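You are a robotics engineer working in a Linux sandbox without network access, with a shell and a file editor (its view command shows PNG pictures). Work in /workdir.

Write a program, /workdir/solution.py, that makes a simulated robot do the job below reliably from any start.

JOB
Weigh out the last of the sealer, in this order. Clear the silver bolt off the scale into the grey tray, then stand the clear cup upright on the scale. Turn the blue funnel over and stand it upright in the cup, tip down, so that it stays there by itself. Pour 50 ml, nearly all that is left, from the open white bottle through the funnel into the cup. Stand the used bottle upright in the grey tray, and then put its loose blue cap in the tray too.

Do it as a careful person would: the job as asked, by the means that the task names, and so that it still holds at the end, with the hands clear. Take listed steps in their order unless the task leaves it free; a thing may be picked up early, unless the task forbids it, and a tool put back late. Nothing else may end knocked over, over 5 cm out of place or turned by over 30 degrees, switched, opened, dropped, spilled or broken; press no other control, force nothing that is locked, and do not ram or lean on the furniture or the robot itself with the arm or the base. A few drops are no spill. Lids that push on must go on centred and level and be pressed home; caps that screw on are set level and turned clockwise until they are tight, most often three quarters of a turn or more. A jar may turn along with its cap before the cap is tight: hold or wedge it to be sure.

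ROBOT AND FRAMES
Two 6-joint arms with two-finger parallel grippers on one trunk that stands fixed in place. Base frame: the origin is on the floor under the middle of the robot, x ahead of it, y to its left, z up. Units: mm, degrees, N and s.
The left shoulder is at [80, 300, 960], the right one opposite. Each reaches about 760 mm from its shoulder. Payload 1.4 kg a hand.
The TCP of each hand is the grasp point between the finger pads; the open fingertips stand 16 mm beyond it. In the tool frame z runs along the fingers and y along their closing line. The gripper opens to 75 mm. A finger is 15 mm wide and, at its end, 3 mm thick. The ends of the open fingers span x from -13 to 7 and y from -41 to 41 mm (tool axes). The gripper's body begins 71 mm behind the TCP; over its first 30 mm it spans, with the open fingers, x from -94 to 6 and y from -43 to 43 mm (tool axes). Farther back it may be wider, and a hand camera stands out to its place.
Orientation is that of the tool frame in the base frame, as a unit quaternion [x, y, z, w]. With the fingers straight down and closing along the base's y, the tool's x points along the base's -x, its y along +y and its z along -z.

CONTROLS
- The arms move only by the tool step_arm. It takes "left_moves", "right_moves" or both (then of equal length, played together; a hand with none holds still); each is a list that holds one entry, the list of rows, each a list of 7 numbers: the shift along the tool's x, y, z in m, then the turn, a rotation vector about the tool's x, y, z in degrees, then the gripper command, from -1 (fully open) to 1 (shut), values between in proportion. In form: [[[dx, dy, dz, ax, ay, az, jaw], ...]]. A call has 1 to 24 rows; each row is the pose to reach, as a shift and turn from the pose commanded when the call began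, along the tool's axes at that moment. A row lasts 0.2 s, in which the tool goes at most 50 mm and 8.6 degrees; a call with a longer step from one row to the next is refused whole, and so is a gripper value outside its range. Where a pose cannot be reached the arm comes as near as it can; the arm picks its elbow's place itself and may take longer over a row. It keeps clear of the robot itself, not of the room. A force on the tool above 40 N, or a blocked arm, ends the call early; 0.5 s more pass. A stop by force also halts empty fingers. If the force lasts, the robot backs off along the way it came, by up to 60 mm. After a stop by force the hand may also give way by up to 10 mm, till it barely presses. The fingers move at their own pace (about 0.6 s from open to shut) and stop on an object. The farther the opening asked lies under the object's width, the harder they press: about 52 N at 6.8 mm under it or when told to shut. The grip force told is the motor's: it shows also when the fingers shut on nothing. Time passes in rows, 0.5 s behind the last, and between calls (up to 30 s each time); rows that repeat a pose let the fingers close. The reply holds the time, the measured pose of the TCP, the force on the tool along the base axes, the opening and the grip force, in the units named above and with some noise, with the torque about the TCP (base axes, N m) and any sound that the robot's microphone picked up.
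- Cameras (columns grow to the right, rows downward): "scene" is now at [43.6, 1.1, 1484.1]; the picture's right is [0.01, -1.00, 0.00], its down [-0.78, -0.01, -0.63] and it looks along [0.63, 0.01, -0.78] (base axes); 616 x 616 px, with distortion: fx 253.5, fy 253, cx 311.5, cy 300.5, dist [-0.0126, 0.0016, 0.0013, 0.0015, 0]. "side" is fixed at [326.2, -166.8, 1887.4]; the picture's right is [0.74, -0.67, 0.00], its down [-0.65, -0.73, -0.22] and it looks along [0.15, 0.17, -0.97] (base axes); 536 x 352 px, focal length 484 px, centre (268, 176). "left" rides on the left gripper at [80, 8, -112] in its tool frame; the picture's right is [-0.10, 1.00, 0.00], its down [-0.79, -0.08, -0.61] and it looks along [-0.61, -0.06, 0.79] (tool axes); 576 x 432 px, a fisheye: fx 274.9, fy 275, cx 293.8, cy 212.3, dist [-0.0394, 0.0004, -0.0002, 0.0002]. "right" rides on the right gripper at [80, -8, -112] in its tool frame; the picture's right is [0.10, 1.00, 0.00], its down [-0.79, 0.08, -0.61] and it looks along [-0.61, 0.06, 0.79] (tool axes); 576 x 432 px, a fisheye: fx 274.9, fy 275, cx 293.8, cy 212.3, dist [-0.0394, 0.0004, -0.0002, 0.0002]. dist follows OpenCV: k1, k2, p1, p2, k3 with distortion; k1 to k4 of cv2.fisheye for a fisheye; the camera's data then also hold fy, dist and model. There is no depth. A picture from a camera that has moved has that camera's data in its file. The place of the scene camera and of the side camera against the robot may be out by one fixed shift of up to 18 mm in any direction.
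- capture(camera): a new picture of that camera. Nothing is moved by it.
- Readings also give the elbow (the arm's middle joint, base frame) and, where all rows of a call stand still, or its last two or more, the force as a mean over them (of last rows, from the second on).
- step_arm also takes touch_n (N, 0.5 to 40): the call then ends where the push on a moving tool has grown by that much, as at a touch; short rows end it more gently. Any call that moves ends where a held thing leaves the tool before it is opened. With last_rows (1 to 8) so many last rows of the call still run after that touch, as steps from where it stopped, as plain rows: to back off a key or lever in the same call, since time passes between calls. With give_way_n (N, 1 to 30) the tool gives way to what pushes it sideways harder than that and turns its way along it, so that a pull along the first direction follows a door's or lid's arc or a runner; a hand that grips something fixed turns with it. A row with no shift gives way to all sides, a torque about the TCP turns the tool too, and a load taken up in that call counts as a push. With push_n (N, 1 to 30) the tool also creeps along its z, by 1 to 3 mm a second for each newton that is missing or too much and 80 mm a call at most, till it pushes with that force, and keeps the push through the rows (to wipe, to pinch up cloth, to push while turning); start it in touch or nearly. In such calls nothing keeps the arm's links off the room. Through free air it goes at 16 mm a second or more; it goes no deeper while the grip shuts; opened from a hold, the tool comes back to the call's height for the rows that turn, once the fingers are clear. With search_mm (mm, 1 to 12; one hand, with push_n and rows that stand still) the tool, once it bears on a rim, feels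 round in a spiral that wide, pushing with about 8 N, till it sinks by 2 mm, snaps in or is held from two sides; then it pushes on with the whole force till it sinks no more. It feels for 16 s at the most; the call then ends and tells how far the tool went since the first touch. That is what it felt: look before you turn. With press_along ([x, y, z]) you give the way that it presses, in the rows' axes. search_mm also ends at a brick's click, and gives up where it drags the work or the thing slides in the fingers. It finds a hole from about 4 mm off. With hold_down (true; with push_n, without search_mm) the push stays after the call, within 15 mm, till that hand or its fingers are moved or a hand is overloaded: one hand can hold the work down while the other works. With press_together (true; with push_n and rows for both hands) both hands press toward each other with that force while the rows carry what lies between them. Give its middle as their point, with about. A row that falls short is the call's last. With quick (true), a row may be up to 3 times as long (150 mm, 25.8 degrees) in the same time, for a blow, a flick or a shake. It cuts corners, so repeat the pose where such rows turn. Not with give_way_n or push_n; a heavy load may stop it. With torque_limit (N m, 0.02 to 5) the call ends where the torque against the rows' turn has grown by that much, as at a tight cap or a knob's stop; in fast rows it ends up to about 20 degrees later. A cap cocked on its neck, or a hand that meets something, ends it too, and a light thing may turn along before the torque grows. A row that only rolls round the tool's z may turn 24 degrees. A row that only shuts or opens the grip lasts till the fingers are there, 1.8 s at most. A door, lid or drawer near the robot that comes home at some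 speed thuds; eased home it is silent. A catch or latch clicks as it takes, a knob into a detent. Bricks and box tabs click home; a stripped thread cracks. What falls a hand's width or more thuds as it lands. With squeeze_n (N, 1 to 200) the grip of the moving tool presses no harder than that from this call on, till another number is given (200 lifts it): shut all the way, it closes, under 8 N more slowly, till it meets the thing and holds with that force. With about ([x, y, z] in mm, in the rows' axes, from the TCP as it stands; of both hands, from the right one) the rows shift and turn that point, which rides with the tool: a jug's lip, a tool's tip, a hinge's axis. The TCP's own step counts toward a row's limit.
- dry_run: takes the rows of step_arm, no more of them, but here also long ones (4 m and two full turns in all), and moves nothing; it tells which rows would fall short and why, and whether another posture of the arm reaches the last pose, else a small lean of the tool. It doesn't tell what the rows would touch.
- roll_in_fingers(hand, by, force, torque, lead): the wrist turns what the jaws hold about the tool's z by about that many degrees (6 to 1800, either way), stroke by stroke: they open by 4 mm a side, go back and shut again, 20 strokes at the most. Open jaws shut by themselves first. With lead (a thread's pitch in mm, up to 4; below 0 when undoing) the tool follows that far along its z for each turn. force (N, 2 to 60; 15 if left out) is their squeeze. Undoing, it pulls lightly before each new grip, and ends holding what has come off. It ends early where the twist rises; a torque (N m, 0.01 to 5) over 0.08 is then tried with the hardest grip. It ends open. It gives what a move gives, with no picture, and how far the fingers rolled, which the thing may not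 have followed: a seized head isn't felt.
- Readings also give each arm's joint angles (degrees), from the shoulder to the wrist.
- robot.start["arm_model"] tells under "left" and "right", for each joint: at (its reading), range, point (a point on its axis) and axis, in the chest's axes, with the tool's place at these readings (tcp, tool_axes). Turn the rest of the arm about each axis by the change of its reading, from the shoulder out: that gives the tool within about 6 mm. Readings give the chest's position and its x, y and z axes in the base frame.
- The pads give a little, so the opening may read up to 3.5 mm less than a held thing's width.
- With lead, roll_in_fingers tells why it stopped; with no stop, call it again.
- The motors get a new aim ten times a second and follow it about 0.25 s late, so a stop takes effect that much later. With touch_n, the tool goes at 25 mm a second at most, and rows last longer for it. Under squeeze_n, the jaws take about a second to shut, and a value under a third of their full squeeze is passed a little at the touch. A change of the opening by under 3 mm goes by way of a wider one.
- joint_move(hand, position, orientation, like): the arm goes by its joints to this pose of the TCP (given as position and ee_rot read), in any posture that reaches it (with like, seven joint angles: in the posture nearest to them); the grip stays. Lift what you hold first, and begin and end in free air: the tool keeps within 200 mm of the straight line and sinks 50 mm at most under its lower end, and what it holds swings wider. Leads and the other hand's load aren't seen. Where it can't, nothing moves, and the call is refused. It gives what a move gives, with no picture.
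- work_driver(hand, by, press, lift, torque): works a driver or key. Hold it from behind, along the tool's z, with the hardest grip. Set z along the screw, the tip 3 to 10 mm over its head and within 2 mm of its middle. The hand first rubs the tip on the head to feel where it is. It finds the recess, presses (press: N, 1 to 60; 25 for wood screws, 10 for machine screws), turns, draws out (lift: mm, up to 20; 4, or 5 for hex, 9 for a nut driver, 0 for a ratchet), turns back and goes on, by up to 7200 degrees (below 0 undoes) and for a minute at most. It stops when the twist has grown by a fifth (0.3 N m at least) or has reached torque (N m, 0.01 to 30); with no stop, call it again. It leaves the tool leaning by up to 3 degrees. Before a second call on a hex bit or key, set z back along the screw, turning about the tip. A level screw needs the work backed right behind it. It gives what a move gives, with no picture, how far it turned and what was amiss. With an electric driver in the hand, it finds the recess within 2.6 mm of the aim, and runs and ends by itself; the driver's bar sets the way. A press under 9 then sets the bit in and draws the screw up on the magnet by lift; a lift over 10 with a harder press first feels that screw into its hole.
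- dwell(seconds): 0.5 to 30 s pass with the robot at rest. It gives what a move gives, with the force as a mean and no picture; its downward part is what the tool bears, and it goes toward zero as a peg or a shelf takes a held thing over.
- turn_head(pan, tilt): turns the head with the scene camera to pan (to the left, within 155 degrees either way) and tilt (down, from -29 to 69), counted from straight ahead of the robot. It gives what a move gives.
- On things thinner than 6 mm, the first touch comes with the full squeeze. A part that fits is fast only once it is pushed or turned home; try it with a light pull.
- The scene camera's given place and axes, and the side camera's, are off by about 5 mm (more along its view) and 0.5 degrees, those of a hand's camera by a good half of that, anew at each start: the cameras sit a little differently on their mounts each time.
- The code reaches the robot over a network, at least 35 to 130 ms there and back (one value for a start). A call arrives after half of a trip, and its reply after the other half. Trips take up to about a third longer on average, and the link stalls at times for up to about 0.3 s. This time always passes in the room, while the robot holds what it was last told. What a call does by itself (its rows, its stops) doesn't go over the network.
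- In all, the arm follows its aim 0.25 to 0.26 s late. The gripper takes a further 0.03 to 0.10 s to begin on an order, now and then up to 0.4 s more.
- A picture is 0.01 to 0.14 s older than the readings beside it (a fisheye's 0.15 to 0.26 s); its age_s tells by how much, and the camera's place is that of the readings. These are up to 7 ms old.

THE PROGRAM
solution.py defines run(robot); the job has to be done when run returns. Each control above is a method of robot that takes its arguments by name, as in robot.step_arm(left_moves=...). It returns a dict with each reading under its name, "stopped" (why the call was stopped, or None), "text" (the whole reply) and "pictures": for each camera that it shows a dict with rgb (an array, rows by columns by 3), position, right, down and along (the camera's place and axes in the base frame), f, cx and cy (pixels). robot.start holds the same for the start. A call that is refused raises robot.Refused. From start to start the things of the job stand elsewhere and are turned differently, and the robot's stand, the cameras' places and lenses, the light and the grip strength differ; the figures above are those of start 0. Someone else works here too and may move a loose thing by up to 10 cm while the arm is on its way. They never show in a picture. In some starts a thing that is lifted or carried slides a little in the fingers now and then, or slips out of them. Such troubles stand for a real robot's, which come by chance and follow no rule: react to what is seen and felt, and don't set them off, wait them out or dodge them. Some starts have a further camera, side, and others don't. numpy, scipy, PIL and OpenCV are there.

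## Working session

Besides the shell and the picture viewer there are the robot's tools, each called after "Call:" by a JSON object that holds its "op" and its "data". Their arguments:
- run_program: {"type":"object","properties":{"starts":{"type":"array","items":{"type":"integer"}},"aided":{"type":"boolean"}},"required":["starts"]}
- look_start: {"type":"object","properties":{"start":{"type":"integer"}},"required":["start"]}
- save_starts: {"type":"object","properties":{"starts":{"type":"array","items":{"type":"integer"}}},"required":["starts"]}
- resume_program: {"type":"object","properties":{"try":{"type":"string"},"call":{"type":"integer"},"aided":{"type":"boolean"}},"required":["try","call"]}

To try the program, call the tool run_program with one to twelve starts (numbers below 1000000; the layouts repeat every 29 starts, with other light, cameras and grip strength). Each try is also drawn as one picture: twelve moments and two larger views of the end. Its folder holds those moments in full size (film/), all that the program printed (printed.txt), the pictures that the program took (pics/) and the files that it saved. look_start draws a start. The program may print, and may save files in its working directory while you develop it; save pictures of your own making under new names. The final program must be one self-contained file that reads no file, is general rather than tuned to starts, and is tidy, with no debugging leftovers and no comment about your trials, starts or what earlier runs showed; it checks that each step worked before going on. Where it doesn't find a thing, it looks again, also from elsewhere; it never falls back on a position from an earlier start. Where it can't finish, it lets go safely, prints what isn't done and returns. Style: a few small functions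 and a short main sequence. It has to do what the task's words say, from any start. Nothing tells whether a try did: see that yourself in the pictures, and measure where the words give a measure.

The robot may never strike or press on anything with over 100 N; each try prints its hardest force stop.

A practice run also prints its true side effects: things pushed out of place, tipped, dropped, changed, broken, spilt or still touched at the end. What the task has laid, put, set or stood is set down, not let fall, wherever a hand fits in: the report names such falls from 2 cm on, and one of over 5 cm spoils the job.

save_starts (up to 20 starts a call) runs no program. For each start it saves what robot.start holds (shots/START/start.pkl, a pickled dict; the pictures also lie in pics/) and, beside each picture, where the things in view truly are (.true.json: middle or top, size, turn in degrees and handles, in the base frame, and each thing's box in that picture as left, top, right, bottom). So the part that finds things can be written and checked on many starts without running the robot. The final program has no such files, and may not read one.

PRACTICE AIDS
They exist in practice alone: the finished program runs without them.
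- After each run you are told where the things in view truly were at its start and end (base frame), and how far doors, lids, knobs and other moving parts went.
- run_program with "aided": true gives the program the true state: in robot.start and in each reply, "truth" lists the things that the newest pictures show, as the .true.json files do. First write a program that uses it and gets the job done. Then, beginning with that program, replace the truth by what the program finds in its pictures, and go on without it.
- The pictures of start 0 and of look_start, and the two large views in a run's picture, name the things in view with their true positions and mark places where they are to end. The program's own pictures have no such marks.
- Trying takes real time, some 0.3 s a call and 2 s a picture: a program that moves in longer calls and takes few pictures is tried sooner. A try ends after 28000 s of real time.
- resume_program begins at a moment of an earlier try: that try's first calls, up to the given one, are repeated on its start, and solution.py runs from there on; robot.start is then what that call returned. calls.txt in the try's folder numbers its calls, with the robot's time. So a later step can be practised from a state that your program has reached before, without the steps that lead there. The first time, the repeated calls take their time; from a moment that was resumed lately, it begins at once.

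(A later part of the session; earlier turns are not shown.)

```bash
cd /workdir/dev; cat p4_arm.py p5_look.py
```

```text
# ---------------------------------------------------------------- an arm

class Arm:
    """Poses given to it are true ones. They differ from its readings by a bias, which its camera keeps track of:
    the offsets of the six joints, then the shift and the spin of the shoulder."""

    def __init__(self, robot, side):
        self.robot, self.side, self.other = robot, side, None
        self.base = np.add(robot.start["chest position"], [*robot.start["arm_model"][side]["point"][0][:2], 0])
        self.held, self.grip, self.width, self.opening = None, None, 0.0, 75.0
        self.bias, self.shoulder = np.zeros(12), pose(self.base)
        self.doubt = np.diag([1, 1, 1.5, 3, 3, 3, 14, 14, 8, .5, .5, .1]) ** 2
        self.note(robot.start)
        self.told, self.trim, self.seen_at = self.reading, np.zeros(6), self.q
        self.mount = inv(self.reading) @ View(robot.start["pictures"][side]).T

    def posed(self, q, bias):
        return moved(pose(self.base), bias[6:9], bias[9:]) @ forward(q + bias[:6])[0]

    def joints(self, T):
        return inverse(inv(self.shoulder) @ T) - self.bias[:6]

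    @property
    def target(self):
        return self.posed(inverse(pose(-self.base) @ self.told) - self.trim, self.bias)

    def note(self, reply):
        self.reading = pose(reply[self.side + "_position"], Rotation.from_quat(reply[self.side + "_ee_rot"]).as_matrix())
        self.q, self.gap = inverse(pose(-self.base) @ self.reading), reply[self.side + "_finger_gap"]
        self.update()

    def update(self):
        self.T = self.posed(self.q, self.bias)
        self.cloud = cKDTree(np.vstack(self.parts(self.T, self.gap)))
        if self.held:
            self.held.T = self.T @ inv(self.grip)

    def sway(self):
        """How the pose of the camera changes with each part of the bias."""
        return np.array([np.r_[between(self.T @ self.mount, self.posed(self.q, self.bias + e) @ self.mount)] for e in np.eye(12) / 10]).T * 10

    def learn(self, view, left_over):
        """Correct the bias by the pose that was found for the camera, with the covariance left_over."""
        for _ in range(3):
            H = self.sway()
            gain = self.doubt @ H.T @ np.linalg.inv(H @ self.doubt @ H.T)
            self.bias = self.bias + gain @ np.r_[between(self.T @ self.mount, view.T)]
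            self.shoulder = moved(pose(self.base), self.bias[6:9], self.bias[9:])
            self.update()
        self.doubt = self.doubt - gain @ (H @ self.doubt @ H.T - left_over) @ gain.T

    def heading(self, place):
        return bearing(place - self.base)

    def slack(self, T):
        """Degrees that the joints have to spare at T."""
        q = self.joints(T)
        return min((q - LIMITS[0]).min(), (LIMITS[1] - q).min())

    def parts(self, T, gap):
        """The hand's parts, the wrist and the forearm at T, each as points."""
        wrist, elbow = put(self.shoulder, forward(self.joints(T) + self.bias[:6])[1:])
        ball = np.vstack([np.eye(3), -np.eye(3)]) * 44
        links = [np.vstack([p + ball for p in np.linspace(wrist, end, n)]) for end, n in ((put(T, -WRIST_TO_TCP), 2), (elbow, 6))]
        return [put(T, part) for part in hand_parts(gap)] + links

    def room(self, T, gap, load=None, ignore=(), landing=False):
        """Least distance from the arm at T, with its load (thing, grip), to anything else."""
        parts = self.parts(T, gap)
        low = np.vstack(parts[:2] + ([put(T @ inv(load[1]), load[0].skin)] if load else []))
        points = np.vstack([low] + parts[2:])
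        leeway = 20 * landing * (np.arange(len(points)) < len(low))
        room = min((points[:, 2] - BENCH + leeway).min(), 60)
        button.T = scale.T @ pose((*BUTTON, 0))
        for thing in {*known(), *MACHINES, button} - {*ignore, load and load[0]}:
            room = min(room, (thing.distance(points) + leeway * (thing is scale)).min())
        if self.other not in ignore:
            room = min(room, self.other.cloud.query(points, distance_upper_bound=110)[0].min() - 50)
        return room

    def commands(self, poses):
        """What to command for poses: each joint is led by its friction in the way that it goes."""
        qs = [self.joints(T) for T in poses]
        for q, step in zip(qs, np.gradient(qs, axis=0) if qs[1:] else [0]):
            lack = (FRICTION - np.sign(step) * self.trim).clip(0, FRICTION)
            self.trim = self.trim + np.clip(3 * step, -lack, lack)
            yield pose(self.base) @ forward((q + self.trim).clip(*LIMITS))[0]

    def play(self, poses, **options):
        """Go through poses, one a row."""
        for first in range(0, len(poses), 24):
            commands = list(self.commands(poses[first:first + 24]))
            steps = [between(np.eye(4), inv(self.told) @ T) for T in commands]
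            rows = [np.r_[shift / 1000, spin, 1 - self.opening / 37.5].tolist() for shift, spin in steps]
            reply = self.robot.step_arm(**{self.side + "_moves": [rows]}, **options)
            self.note(reply)
            self.told = commands[-1]
            short = (size(between(self.reading, self.told)) > (12, 4)).any()
            if reply["stopped"] or "out of reach" in reply["text"]:
                self.told, self.trim = self.reading, np.zeros(6)
                if reply["stopped"] or short:
                    raise Trouble(f"the {self.side} arm stopped: {reply['stopped'] or 'out of reach'}")
            self.check_grip()

    def check_grip(self):
        if self.held and self.gap < .5 * self.width:
            thing, self.held = self.held, None
            thing.T, thing.lost = resting(thing, middle(thing), 0), True
            raise Trouble(f"the {thing.name} slipped out of the {self.side} hand")

    def follow(self, poses, speed):
        """Go along closely spaced poses at up to speed mm a row, easing in and out."""
        steps = [between(a, b) for a, b in zip(poses, poses[1:])]
        run = np.cumsum([0] + [max(size(shift) / speed, size(spin) / min(6.5, speed / 3), 1e-6) for shift, spin in steps])
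        pace = np.minimum(np.arange(1, run[-1] + 3) / 3, 1)
        pace = np.cumsum(np.minimum(pace, pace[::-1]))
        at = np.interp(pace / pace[-1] * run[-1], run, np.arange(len(run))).clip(0, len(steps) - 1e-6)
        self.play([moved(poses[int(k)], *(k % 1) * np.array(steps[int(k)])) for k in at])

    def glide(self, T, speed=15):
        self.follow([self.target, T], speed)

    def settle(self, T, within=1.5):
        """Go to T and take up the sag and friction of the joints."""
        self.glide(T)
        for _ in range(4):
            if size(between(self.T, T)[0]) < within:
                return
            miss = self.joints(T) - self.q
            lead = np.maximum(np.sign(miss) * (self.trim + miss), .6 * FRICTION).clip(0, 2.5)
            self.trim = np.where(abs(miss) > .08, np.sign(miss) * lead, self.trim)
            self.play([T])

    def route(self, T, ignore):
        """The lowest clear way to T, straight in the joints between a rise and a descent."""
        load, ends = self.held and (self.held, self.grip), [self.target, T]
        ways, rooms = [], [self.room(E, self.gap, load, ignore) for E in ends]
        for level in np.arange(0, 320, 30) + min(E[2, 3] for E in ends):
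            raised = [moved(E, UP * max(0, level - E[2, 3])) for E in ends]
            qs = [self.joints(E).clip(*LIMITS) for E in (ends[0], *raised, T)]
            way = [self.posed(q, self.bias) for a, b in zip(qs, qs[1:])
                   for q in np.linspace(a, b, int(abs(a - b).max() / 2.5) + 2)[1:]]
            wanted = [min(25, *(room - 3 + size(between(W, E)[0]) / 5 for E, room in zip(ends, rooms))) for W in way]
            tight = min(self.room(W, self.gap, load, ignore) - room for W, room in zip(way, wanted))
            ways.append((tight, [ends[0], *way]))
            if tight >= 0:
                break
        tight, way = max(ways, key=lambda x: x[0])
        if tight < -15:
            raise Trouble(f"no clear way for the {self.side} arm")
        return way

    def travel(self, T, ignore=()):
        way = self.route(T, ignore)
        self.trim = self.trim.clip(-FRICTION, FRICTION)
        self.follow(way, 25 if self.held else 33)

    def open(self, opening):
        self.held, self.opening = None, opening
        self.play([self.target])

    def draw_back(self):
        """Lift the hand clear; an empty one first opens and backs off."""
        if not self.held:
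            self.open(min(max(self.opening, self.gap + 25), 75))
        if self.T[2, 3] < 1050:
            T = moved(self.T if self.held else backed(self.T, 45), UP * 10)
            self.follow([self.target, T, moved(T, UP * 50)], 10)

    def close_on(self, thing, widths, squeeze):
        """Grip a thing, which has to leave an opening within widths."""
        self.opening = 0.0
        self.play([self.target], squeeze_n=squeeze)
        self.note(self.robot.dwell(seconds=.5))
        if not widths[0] <= self.gap <= widths[1]:
            thing.lost = thing is not self.other.held
            raise Trouble(f"the {self.side} hand missed the {thing.name}")
        self.held, self.grip, self.width = thing, inv(thing.T) @ self.T, self.gap

    def view(self):
        """A picture from its camera. The bias has grown less certain with the way that the joints have gone."""
        self.note(self.robot.dwell(seconds=.5))
        self.check_grip()
        view = View(self.robot.capture(camera=self.side)["pictures"][self.side])
        way, self.seen_at = min(.15 + abs(self.q - self.seen_at).max() / 60, 1), self.q
        self.doubt = self.doubt + np.diag(np.repeat([.2, .5, 2, 0], 3) * way) ** 2
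        view.T, view.doubt = self.T @ self.mount, self.sway() @ self.doubt @ self.sway().T
        return view

    def calibrate(self, view):
        """Find how the camera sits on the hand, from the open fingers in its picture."""
        open_fingers.T = self.T
        adjust([view], [open_fingers], {view: spread(2, .3)}, (5, 4, 3, 2, 1.5, 1.5))
        self.mount = inv(self.T) @ view.T

    def unveil(self, view):
        """Leave the two arms out of this hand's picture."""
        for part in self.parts(self.T, self.gap)[:4] + self.other.parts(self.other.T, self.other.gap):
            view.cover(view.open, part)
        return view


# ---------------------------------------------------------------- keeping track of the things

SURE = {scale: .55, tray: .48, funnel: .45, bottle: .42, cap: .55, cup: .5, bolt: .32}
WHOLE_BENCH = list(product(range(300, 800, 100), range(-500, 500, 100)))
# Where an empty hand waits and looks on from: ahead, to its own side, height, and its turn toward the middle.
LOOKOUTS = [(340, 330, 1090, 30), (420, 210, 1100, 20), (330, 400, 1060, 55)]


def seated(yaw, lean=0, toward=0):
    """Pose of the funnel on its tip in the cup. From a lean of 7.5 degrees on, its cone rests on the rim."""
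    tip = cup.T[:3, 3] + UP * (3.5 + lean / 10) - turn("z", toward)[:, 0] * max(lean - 7.5, 0) * 1.8
    return pose(tip, turn("z", toward) @ turn("y", lean) @ turn("z", yaw - toward) @ turn("x", 180)) @ pose(-UP * funnel.height)


def whereabouts(thing):
    """Places to look for a thing: around where it last was, else on the scale for the bolt and all over for the rest."""
    if thing.T is None:
        return put(scale.T, square(40, 80)) if thing is bolt else WHOLE_BENCH
    return middle(thing) + square(100, 100)


def locate(thing, views, places):
    """Leave a thing at its likeliest pose at rest near any of places, and tell how well that is borne out."""
    if thing is bolt:
        return fit_bolt(views, [place[:2] + shift[:2] for place in np.array(places) for shift in square(25, 50)])
    if thing is funnel and thing.T is not None and tilt(thing.T) > 150 and on_top(scale, middle(thing)):
        poses = [seated(bearing(thing.T[:3, 0]), lean, toward) for lean in (1, 8, 13, 18) for toward in range(0, 360, 20)]
        fit = best_fit(views, thing, [T for view in views for T in scan(view, thing, poses, square(6, 3))[:2]], spread((5, 5, 1), 4))
        if fit > .8 * SURE[thing]:
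            return fit
    yaws = {scale: range(-138, -40, 8), tray: np.arange(0, 180, 7.5), funnel: range(0, 360, 20)}
    poses = [resting(thing, place, yaw) for place in places for yaw in yaws.get(thing, [0])]
    found = [T for view in views[:1 if len(places) > 30 else 3] for T in scan(view, thing, poses, square(49, 7) if thing in yaws else square(48, 4))]
    return best_fit(views, thing, [resting(thing, T[:3, 3], bearing(T[:3, 0])) for T in found])


def search(thing, views, places):
    """Look for a thing near any of places; it stays as it was unless it is clearly seen. Tell whether it is."""
    was, load = thing.T, [x for x in known() if thing in (scale, tray) and thing.T is not None and rests(x, thing)]
    fit = locate(thing, views, places)
    expected = was is not None and size(middle(thing) - put(was, UP * thing.height / 2)) < 15
    if fit < SURE[thing] * (.7 if expected else 1):
        thing.T = was
        return False
    if thing is tray and was is not None and thing.T[:3, 0] @ was[:3, 0] < 0:
        thing.T = moved(thing.T, 0, UP * 180)
    for x in load if load and size(between(was, thing.T)[0]) > 15 else ():
        x.T = thing.T @ inv(was) @ x.T
    thing.lost = False
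    return True


def in_doubt(thing, views):
    """Whether pictures show the place of a thing without bearing it out well."""
    fit, shown = support(views, thing)
    return shown > .3 and fit < SURE[thing]


class Bench:
    """The robot with its two arms and its cameras."""

    def __init__(self, robot):
        self.robot, self.left, self.right = robot, Arm(robot, "left"), Arm(robot, "right")
        self.left.other, self.right.other = self.right, self.left
        self.arms, self.head = (self.left, self.right), None
        self.tare, self.poured, self.begun = None, 0, []

    def rest_pose(self, arm, lookout=LOOKOUTS[0]):
        (x, y, z, inward), side = lookout, np.sign(arm.base[1])
        return pose((x, y * side, z), aim(-inward * side, 58))

    def park(self, lookout=LOOKOUTS[0]):
        for arm in self.arms:
            if not arm.held and size(between(arm.T, self.rest_pose(arm, lookout))[0]) > 45:
                arm.travel(self.rest_pose(arm, lookout))
                arm.open(75)

    def holder(self, thing):
        return next((arm for arm in self.arms if arm.held is thing), None)

    def landmarks(self):
        return [thing for thing in known() if not (thing.lost or thing is bolt or self.holder(thing))]

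    def overview(self):
        view = View(self.robot.capture(camera="scene")["pictures"]["scene"])
        view.T = view.T if self.head is None else self.head
        for arm in self.arms:
            for part in arm.parts(arm.T, arm.gap):
                view.cover(view.open, part)
        return view

    def wake(self):
        """Raise the hands, find everything, and bring the three cameras into agreement."""
        for arm in self.arms:
            rest = self.rest_pose(arm)
            arm.follow([arm.T, moved(arm.T, UP * 45, (0, -4, 0)), pose((*arm.T[:2, 3], 1060), aim(0, 65)), rest], 35)
        for pan, nod in ((0, 55), (20, 45), (-20, 62)):
            self.robot.turn_head(pan=pan, tilt=nod)
            top = self.overview()
            if search(scale, [top], WHOLE_BENCH):
                break
        else:
            raise Trouble("the scale was not found")
        for thing in (funnel, bottle, tray, cap, cup):
            search(thing, [top], WHOLE_BENCH)
        things, hands = self.landmarks(), [arm.view() for arm in self.arms]
        adjust([top], things, {top: spread(15, .6), **dict.fromkeys(things, 25 * SLIDING)}, (2, 1.5, 1, 1))
        for arm, view in zip(self.arms, hands):
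            arm.calibrate(view)
            align(arm.unveil(view), things, view.doubt)
        doubts = adjust([top, *hands], things, {**dict.fromkeys([top, *hands], spread(8, 1)), **dict.fromkeys(things, SLIDING),
                                                scale: spread(0, 0)})
        self.head = top.T
        for arm, view in zip(self.arms, hands):
            arm.learn(view, doubts[view])
        for box, offset in MACHINES.items():
            box.T = pose(scale.T[:3, 3] + offset)
        for thing in (tray, bolt):
            search(thing, [top, *hands], whereabouts(thing))

    def survey(self):
        """Take the empty hands out of the way and look for what is not where it was, from more places if need be."""
        loose = [thing for thing in THINGS if not self.holder(thing)]
        for lookout in LOOKOUTS:
            self.park(lookout)
            views = [self.overview()]
            unsure = [thing for thing in loose if thing.lost or thing is not bolt and in_doubt(thing, views)]
            views += [self.look(arm) for arm in self.arms if unsure]
            for thing in unsure:
                if not search(thing, views, whereabouts(thing)) and thing.lost:
                    search(thing, views, WHOLE_BENCH)
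            if not any(thing.lost for thing in loose):
                return
        raise Trouble("not found: " + ", ".join(thing.name for thing in loose if thing.lost))

    def look(self, arm, *watched):
        """Correct the pose of a hand, of what is held and of the things it sees; the watched ones have to be there."""
        view = arm.unveil(arm.view())
        guess = view.T
        align(view, self.landmarks(), view.doubt)
        for thing in watched:
            self.keep_in_sight(thing, view)
        sound = [thing for thing in self.landmarks() if support([view], thing)[0] > .7 * SURE[thing]]
        free = {view: view.doubt, **{thing: SLIDING / (8 if thing in watched else 150) for thing in sound}}
        arm.learn(view, adjust([view], sound, free, (2.5, 2, 1.5, 1, 1), {view: guess})[view])
        for holder in self.arms:
            if holder.held:
                self.check_load(holder, view)
        return view

    def keep_in_sight(self, thing, view):
        """Follow a thing that someone may have moved."""
        if thing is bolt:
            sight = view.T[:3, 3] - middle(bolt)
            if rests(bolt, tray):
                search(bolt, [view], [middle(bolt)])
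            elif sight[2] > .45 * size(sight):
                bolt.lost = not search(bolt, [view], whereabouts(bolt))
        elif in_doubt(thing, [view]):
            views = [self.overview(), view]
            thing.lost = not search(thing, views, whereabouts(thing)) and support(views, thing)[0] < .7 * SURE[thing]
        if thing.lost:
            raise Trouble(f"the {thing.name} is out of sight")

    def check_load(self, arm, view):
        """See how a thing sits in the fingers, where it may have slid."""
        thing, fits = arm.held, []
        for doubt, reaches, cost in ((spread(3, 1.5), (3, 2, 1.5, 1), 0), (spread(25, 25), (12, 9, 6, 4, 3, 2, 1.5, 1), .06)):
            thing.T = arm.T @ inv(arm.grip)
            if thing in (funnel, bottle, cup) and size(between(view.T, thing.T)[0]) < 300:
                adjust([view], [thing], {thing: doubt}, reaches)
            fits.append((support([view], thing)[0] - cost, thing.T))
        thing.T = max(fits, key=lambda x: x[0])[1]
        arm.grip = inv(thing.T) @ arm.T
```

```bash
cd /workdir/dev; cat p6_task.py
```

```text
# ---------------------------------------------------------------- picking and placing

TOP_MERIT = 250


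def backed(T, mm):
    return T @ pose((0, 0, -mm))


def merit(arm, T, gap, load=None, ignore=(), ways=()):
    """How good a tool pose is for reach and for room, with the shifts that lead to it; below 0 it will not do."""
    poses = [T] + [moved(T, way) for way in ways]
    reach, room = min(arm.slack(T) - 3, *map(arm.slack, poses[1:] + [moved(T, UP * 50)])), 15
    for P in poses:
        if min(reach, room) >= 0:
            room = min(room, arm.room(P, gap, load, ignore, landing=True) - 5)
    return -1 if min(reach, room) < 0 else TOP_MERIT - max(12 - reach, 0) - (15 - room) ** 2 / 5


def best(options, what):
    """The option with the highest merit among (merit, option)."""
    value, option = max(options, key=lambda x: x[0], default=(-1, None))
    if value < 0:
        raise Trouble(f"no room or no reach {what}")
    return option


Grip = namedtuple("Grip", "cost T opening widths standoff")


def grips(arm, thing):
    """Ways to take a thing at rest."""
    x, y, _ = place = middle(thing)
    floor, ahead = floor_at(place), arm.heading(place)
    if thing is bolt:
        along = bearing(thing.T[:3, 2])
        x, y, _ = put(thing.T, UP * 26)
        return [Grip(abs(pitch - 60) / 5 + abs(skew) + 12 * (side % 2),
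                     pose((*(place[:2] if side % 2 else (x, y)), floor + 17.5), aim(along + 90 * side + skew, pitch)),
                     *((75, (50, 62)) if side % 2 else (36, (5, 21))), 45)
                for side in range(4) for pitch in range(42, 80, 6) for skew in ((0,) if side % 2 else (-15, 0, 15))]
    height, pitches, opening, widths, standoff = {
        cup: (48, (55, 50, 60, 45, 65, 40), 75, (52, 70), 65), funnel: (98, (40, 45, 35, 50, 30), 45, (7, 18), 60),
        bottle: (75, (26, 22, 30, 34), 75, (58, 69), 65), cap: (18, (66, 74, 58, 82, 50), 60, (27, 36), 45)}[thing]
    return [Grip(2 * rank + abs(swing) / 10, pose((x, y, floor + height), aim(ahead + swing, pitch)), opening, widths, standoff)
            for rank, pitch in enumerate(pitches) for swing in range(-60, 61, 15)]


def landing(arm, thing, grip, width, spots):
    """The best (merit, pose of the thing) for putting a thing held by grip down at one of spots, each (cost, place)."""
    heading, gap = bearing((resting(thing, spots[0][1], 0) @ grip)[:3, 2]), release_gap(width)
    options = [(cost + abs(swing) / 10, resting(thing, place, arm.heading(place) + swing - heading))
               for cost, place in spots for swing in range(-75, 76, 15)]
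    found = (-1, thing.T)
    for cost, P in sorted(((cost + crowding(thing, P), P) for cost, P in options), key=lambda x: x[0]):
        T = P @ grip
        value = TOP_MERIT
        if value - cost > found[0]:
            value = merit(arm, T, gap, (thing, grip), ways=[UP * 30, UP * 60])
        if value - cost > found[0]:
            value = min(value, merit(arm, backed(T, 55), gap, ignore=[thing], ways=[25 * T[:3, 2]]))
            found = max(found, (value - cost, P), key=lambda x: x[0])
    return found


def choose_grip(arm, thing, spots=None):
    """The best grip for a thing, such that it can then be put down at one of spots."""
    options = sorted(((merit(arm, g.T, g.opening, ignore=[thing], ways=[-g.standoff * g.T[:3, 2]]) - g.cost, g)
                      for g in grips(arm, thing)), key=lambda x: -x[0])
    options = [(value, g) for value, g in options if value >= 0]
    if spots:
        kinds = {(round(g.T[2, 2], 2), g.opening): (value, g) for value, g in options[::-1]}
        ends = [(value, landing(arm, thing, inv(thing.T) @ g.T, np.mean(g.widths), spots(arm, thing))[0], g) for value, g in kinds.values()]
        options = [(value + end, g) for value, end, g in ends if end >= 0]
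    return best(options, f"for the {arm.side} hand to move the {thing.name}")


def release_gap(width):
    return min(width + 14, 75)


def pick(bench, arm, thing, spots=None):
    """Take a thing, looking again and again on the way in case it is no longer where it was."""
    for _ in range(5):
        grip, place, axis = choose_grip(arm, thing, spots), middle(thing), thing.T[:3, 2]
        arm.opening, before = grip.opening, backed(grip.T, grip.standoff)
        for move, T in ((arm.travel, moved(before, UP * max(80, .7 * thing.height))), (arm.glide, before), (arm.glide, backed(grip.T, 6))):
            move(moved(T, middle(thing) - place))
            bench.look(arm, thing)
            if size(middle(thing) - place) > 12 or size(np.cross(axis, thing.T[:3, 2])) > .15:
                break
        else:
            arm.settle(moved(grip.T, middle(thing) - place))
            arm.close_on(thing, grip.widths, SQUEEZE[thing])
            arm.glide(moved(arm.target, UP * 30), 10)
            return
    raise Trouble(f"the {thing.name} keeps moving")


SQUEEZE = {bolt: 35, cup: 20, funnel: 35, bottle: 35, cap: 25}


def set_down(bench, arm, spots, *watched):
    """Put what the hand holds down at the best of its spots, let go, draw back and see that it is there."""
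    thing = arm.held
    for looks in range(4):
        T = best([landing(arm, thing, arm.grip, arm.gap, spots(arm, thing))], f"to put the {thing.name} down") @ arm.grip
        above = moved(T, UP * 60)
        if looks and (size(between(arm.T, above)) < (15, 10)).all():
            break
        arm.travel(above)
        bench.look(arm, *watched)
    arm.glide(above)
    arm.settle(moved(T, UP * 10), 2)
    arm.glide(moved(T, -UP), 5)
    arm.open(release_gap(arm.gap))
    thing.T = resting(thing, middle(thing), bearing(thing.T[:3, 2 if thing is bolt else 0]))
    arm.glide(backed(arm.target, 55))
    arm.glide(moved(arm.target, UP * 40))
    bench.look(arm, thing)


TRAY_GRID = np.array(list(product(range(-65, 66, 13), range(-39, 40, 13), [0])))
TRAY_PLAN = {}


def rehearse(arm, thing, places):
    """Imagine a thing put down at the best of these places in the tray, and tell the merit of that."""
    holds = [arm.grip] if arm.held is thing else {round(g.T[2, 2], 2): inv(thing.T) @ g.T for g in grips(arm, thing)}.values()
    spots = [(0, put(tray.T, place)) for place in places]
    value, thing.T = max((landing(arm, thing, hold, 2 * thing.radius(10), spots) for hold in holds), key=lambda x: x[0])
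    return value


def share_tray(arm):
    """Plan the places in the tray that leave most room to put down the bottle and, beside it, the cap."""
    was, top = (bottle.T, cap.T), 0
    for place in product((-50, 50, -38, 38, -13, 13), (-24, 24), [0]):
        value = rehearse(arm, bottle, [place])
        if value + TOP_MERIT > top + 3:
            value += rehearse(arm, cap, [p for p in TRAY_GRID if size(p - place) > 80 and not (p % 26).any()])
            if value > top:
                top = value
                TRAY_PLAN.update({thing: put(inv(tray.T), thing.T[:3, 3]) for thing in (bottle, cap)})
        bottle.T, cap.T = was


def crowding(thing, T):
    """How much the bolt at T would be in the way of the things that go into the tray after it."""
    gaps = [size((put(T, thing.skin) - put(tray.T, place))[:, :2]).min() for place in TRAY_PLAN.values() if thing is bolt]
    return sum(min(max(52 - gap, 0) ** 2 / 5, 80) for gap in gaps)


def tray_spots(arm, thing):
    weight = 1 if thing is bottle else .1
    return [(weight * size(place - TRAY_PLAN.get(thing, place)), put(tray.T, place)) for place in TRAY_GRID]


def pan_spots(arm, thing):
    """The cup goes about in the middle of the pan; the bolt to its near right, where either hand can reach it."""
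    return [(0, put(scale.T, (35, -35, 0) if thing is bolt else (12, 4, 0)))]


def bench_spots(arm, thing):
    """Places on the bare bench, the better the nearer they are to the front of the scale."""
    places = [np.array([x, y, BENCH]) for x in range(340, 580, 40) for y in range(-280, 281, 40)]
    return [(size(place - put(scale.T, (0, -170, 0))) / 4, place) for place in places
            if not (on_top(scale, place, -60) or on_top(tray, place, -60))]


def take(bench, arm, thing, spots=None):
    """Get a thing into a hand; where that cannot reach it, it is first put within reach."""
    if not bench.holder(thing) and not can_move(arm, thing, spots):
        helper = arm if can_move(arm, thing, bench_spots) else arm.other
        relay = pan_spots if thing is bolt and on_top(scale, middle(bolt)) else bench_spots
        pick(bench, helper, thing, relay)
        set_down(bench, helper, relay)
        bench.park()
    if not bench.holder(thing):
        pick(bench, arm, thing, spots)
    return bench.holder(thing)


def can_move(arm, thing, spots):
    try:
        return bool(choose_grip(arm, thing, spots))
    except Trouble:
        return False


# ---------------------------------------------------------------- the steps of the job

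def stow(bench, thing):
    set_down(bench, take(bench, bench.right, thing, tray_spots), tray_spots, tray)


def clear_bolt(bench):
    share_tray(bench.right)
    stow(bench, bolt)


def stow_bottle(bench):
    share_tray(bench.right)
    stow(bench, bottle)


def stow_cap(bench):
    stow(bench, cap)


def stand_cup(bench):
    set_down(bench, take(bench, bench.left, cup, pan_spots), pan_spots, scale)


PINCH = pose((51, 0, 11), turn("y", -32) @ turn("z", -90) @ turn("y", -38))


def pass_funnel(bench):
    """The left hand, holding the spout, turns the funnel's mouth to the right hand, which pinches the rim."""
    left, right = bench.arms
    offers = [pose((470, 90, 990), aim(-105, -170, spin)) @ pose(-UP * 50) @ left.grip for spin in range(0, 360, 10)]
    left.travel(max(offers, key=left.slack))
    bench.look(left)
    pinch = max((pose(axes=turn("z", a)) @ PINCH for a in range(40, 321, 10)), key=lambda P: right.slack(funnel.T @ P))
    right.opening = 36
    right.travel(backed(funnel.T @ pinch, 60))
    for standoff in (40, 0):
        bench.look(right)
        right.settle(backed(funnel.T @ pinch, standoff), 2)
    right.close_on(funnel, (2, 12), SQUEEZE[funnel])
    left.open(45)
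    left.glide(backed(left.target, 60))
    bench.look(right)
    bench.park()


def over_cup(arm, yaw, height):
    """Tool pose with the funnel's tip this high over its seat. Higher up it leans toward the hand, to spare the arm's reach."""
    across = turn("z", bearing((seated(yaw) @ arm.grip)[:3, 2]))[:, 1]
    spout = moved(seated(yaw) @ pose(UP * funnel.height), UP * height, -across * max(height - 15, 0) / 6)
    return spout @ pose(-UP * funnel.height) @ arm.grip


def seat_funnel(bench):
    """Stand the funnel on its tip in the middle of the cup."""
    arm = bench.right
    yaw = best([(min(merit(arm, over_cup(arm, yaw, height), 50, ignore=[funnel]) for height in (0, 45, 95))
                 + arm.slack(over_cup(arm, yaw, 0)) / 10, yaw) for yaw in range(0, 360, 5)], "to put the funnel in the cup")
    arm.travel(over_cup(arm, yaw, 95))
    for height, within in ((80, 3), (15, 2.5), (5, 1)):
        bench.look(arm, cup)
        arm.settle(over_cup(arm, yaw, height), within)
    arm.glide(over_cup(arm, yaw, 0), 3)
    arm.open(16)
    arm.open(50)
    arm.glide(backed(arm.target, 50), 8)
    funnel.lost = True


def stand_funnel(bench):
    if take(bench, bench.left, funnel) is bench.left:
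        pass_funnel(bench)
    seat_funnel(bench)


def tip(axes, by):
    """A bottle's axes after tipping it further by so many degrees."""
    return Rotation.from_rotvec(turn("z", bearing(axes[:, 2]))[:, 1] * by, degrees=True).as_matrix() @ axes


def pouring(arm, axes, height):
    """Tool pose that holds the bottle with these axes and its mouth this high over the funnel's."""
    return pose(funnel.T[:3, 3] + UP * height, axes) @ pose(-UP * (bottle.height + 8)) @ arm.grip


def plan_pour(arm):
    """The axes of the level bottle, and the least height of its mouth, that leave the arm free to tip it."""
    options = []
    for swing, spin in product(range(50, 151, 10), range(-110, -29, 10)):
        level = aim(arm.heading(middle(funnel)) + swing, 0, spin - bearing(arm.grip[:3, 2]))
        for height in range(50, 105, 10):
            poses = [pouring(arm, tip(level, by), height + lift) for by, lift in ((22, 0), (10, 0), (-2, 0), (-25, 45))]
            reach = min(map(arm.slack, poses))
            if reach > 2 and min(arm.room(T, arm.gap, (bottle, arm.grip)) for T in poses) > 22:
                options.append((100 - height + 2 * min(reach, 10), (level, height)))
                break
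    return best(options, "to pour")


def reading_places(arm):
    """Poses from which a free hand's camera sees the scale's display."""
    poses = [pose(put(scale.T, (*DISPLAY, 205)) - turn("z", heading)[:, 0] * away, aim(heading, 62))
             for away in (150, 200, 260) for heading in (-65, -85, -45)]
    return [T for T in poses if arm.slack(T) > 3 and arm.room(T, arm.gap) > 25]


def weigh(bench):
    """Read the scale till two pictures agree, moving the free hand about if need be."""
    readings = []
    for T in reading_places(bench.left)[::-1] + [bench.rest_pose(bench.left)]:
        for arm in (bench.right, bench.left) * 2:
            readings.append(read_display(bench.look(arm)))
            if readings[-1] is not None and readings[-1] in readings[:-1]:
                return readings[-1]
        bench.left.travel(T)
    raise Trouble("the scale's display is not legible")


def pour(bench):
    """Tip the bottle in ever smaller steps till the scale has gained the dose."""
    arm = take(bench, bench.right, bottle, tray_spots)
    bench.look(arm)
    level, height = plan_pour(arm)
    print("pour", bearing(level[:, 2]) - arm.heading(middle(funnel)), height)
    arm.travel(pouring(arm, tip(level, -25), height + 45))
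    bench.look(arm, cup, funnel)
    try:
        for lift in (25, 0):
            arm.settle(pouring(arm, tip(level, -6), height + lift), 4)
        for T in reading_places(bench.left)[:1]:
            bench.left.travel(T)
        for _ in range(25):
            grams = weigh(bench)
            bench.tare = grams if bench.tare is None else bench.tare
            bench.poured = grams - bench.tare
            if bench.poured >= DOSE or tilt(bottle.T) > 122:
                break
            by = np.clip((DOSE - bench.poured) / 6, 1, 3)
            arm.settle(pouring(arm, tip((arm.target @ inv(arm.grip))[:3, :3], by), height), 7)
            bench.robot.dwell(seconds=1.5)
    finally:
        arm.follow([arm.target, pouring(arm, tip(level, -2), height + 15), pouring(arm, tip(level, -25), height + 45)], 15)
    print("poured", bench.poured)


DOSE = 50


def to_do(bench):
    """The steps that are not done, in their order, going by what was last seen: (words, thing, step)."""
    def placed(thing, box):
        return not (thing.lost or box.lost or bench.holder(thing)) and rests(thing, box)

    steps = [("clear the bolt into the tray", bolt, clear_bolt, placed(bolt, tray)),
             ("stand the cup on the scale", cup, stand_cup, placed(cup, scale) and tilt(cup.T) < 10),
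             ("stand the funnel in the cup", funnel, stand_funnel, placed(funnel, scale) and tilt(funnel.T) > 158),
             (f"pour {DOSE} ml", bottle, pour, bench.poured >= DOSE - 2),
             ("stand the bottle in the tray", bottle, stow_bottle, placed(bottle, tray) and tilt(bottle.T) < 10),
             ("put the cap in the tray", cap, stow_cap, placed(cap, tray))]
    return [step[:3] for step in steps if not step[3]]


def attempt(bench, step, tries=1):
    """Do a step and tell whether it went through; after a mishap, free the empty hands and lift both clear."""
    for _ in range(tries):
        try:
            step(bench)
            return True
        except (Trouble, bench.robot.Refused) as trouble:
            print("Trouble:", trouble)
        for arm in bench.arms:
            for move in (arm.view, arm.draw_back):
                with suppress(Trouble, bench.robot.Refused):
                    move()
    return False


def free_hands(bench, keep=None):
    for arm in bench.arms:
        if arm.held not in (None, keep):
            set_down(bench, arm, bench_spots)
    bench.park()


def work(bench):
    """Look the bench over and do the first step that is not done, till none is left or one keeps failing."""
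    bench.survey()
    while to_do(bench) and bench.begun.count(to_do(bench)[0]) < 5:
        bench.begun.append(to_do(bench)[0])
        _, thing, step = bench.begun[-1]
        free_hands(bench, keep=thing)
        attempt(bench, step)
        bench.survey()


def run(robot):
    bench = Bench(robot)
    if attempt(bench, Bench.wake, 2):
        attempt(bench, work, 3)
        attempt(bench, free_hands, 2)
    for words, _, _ in to_do(bench):
        print("Not done:", words)
```

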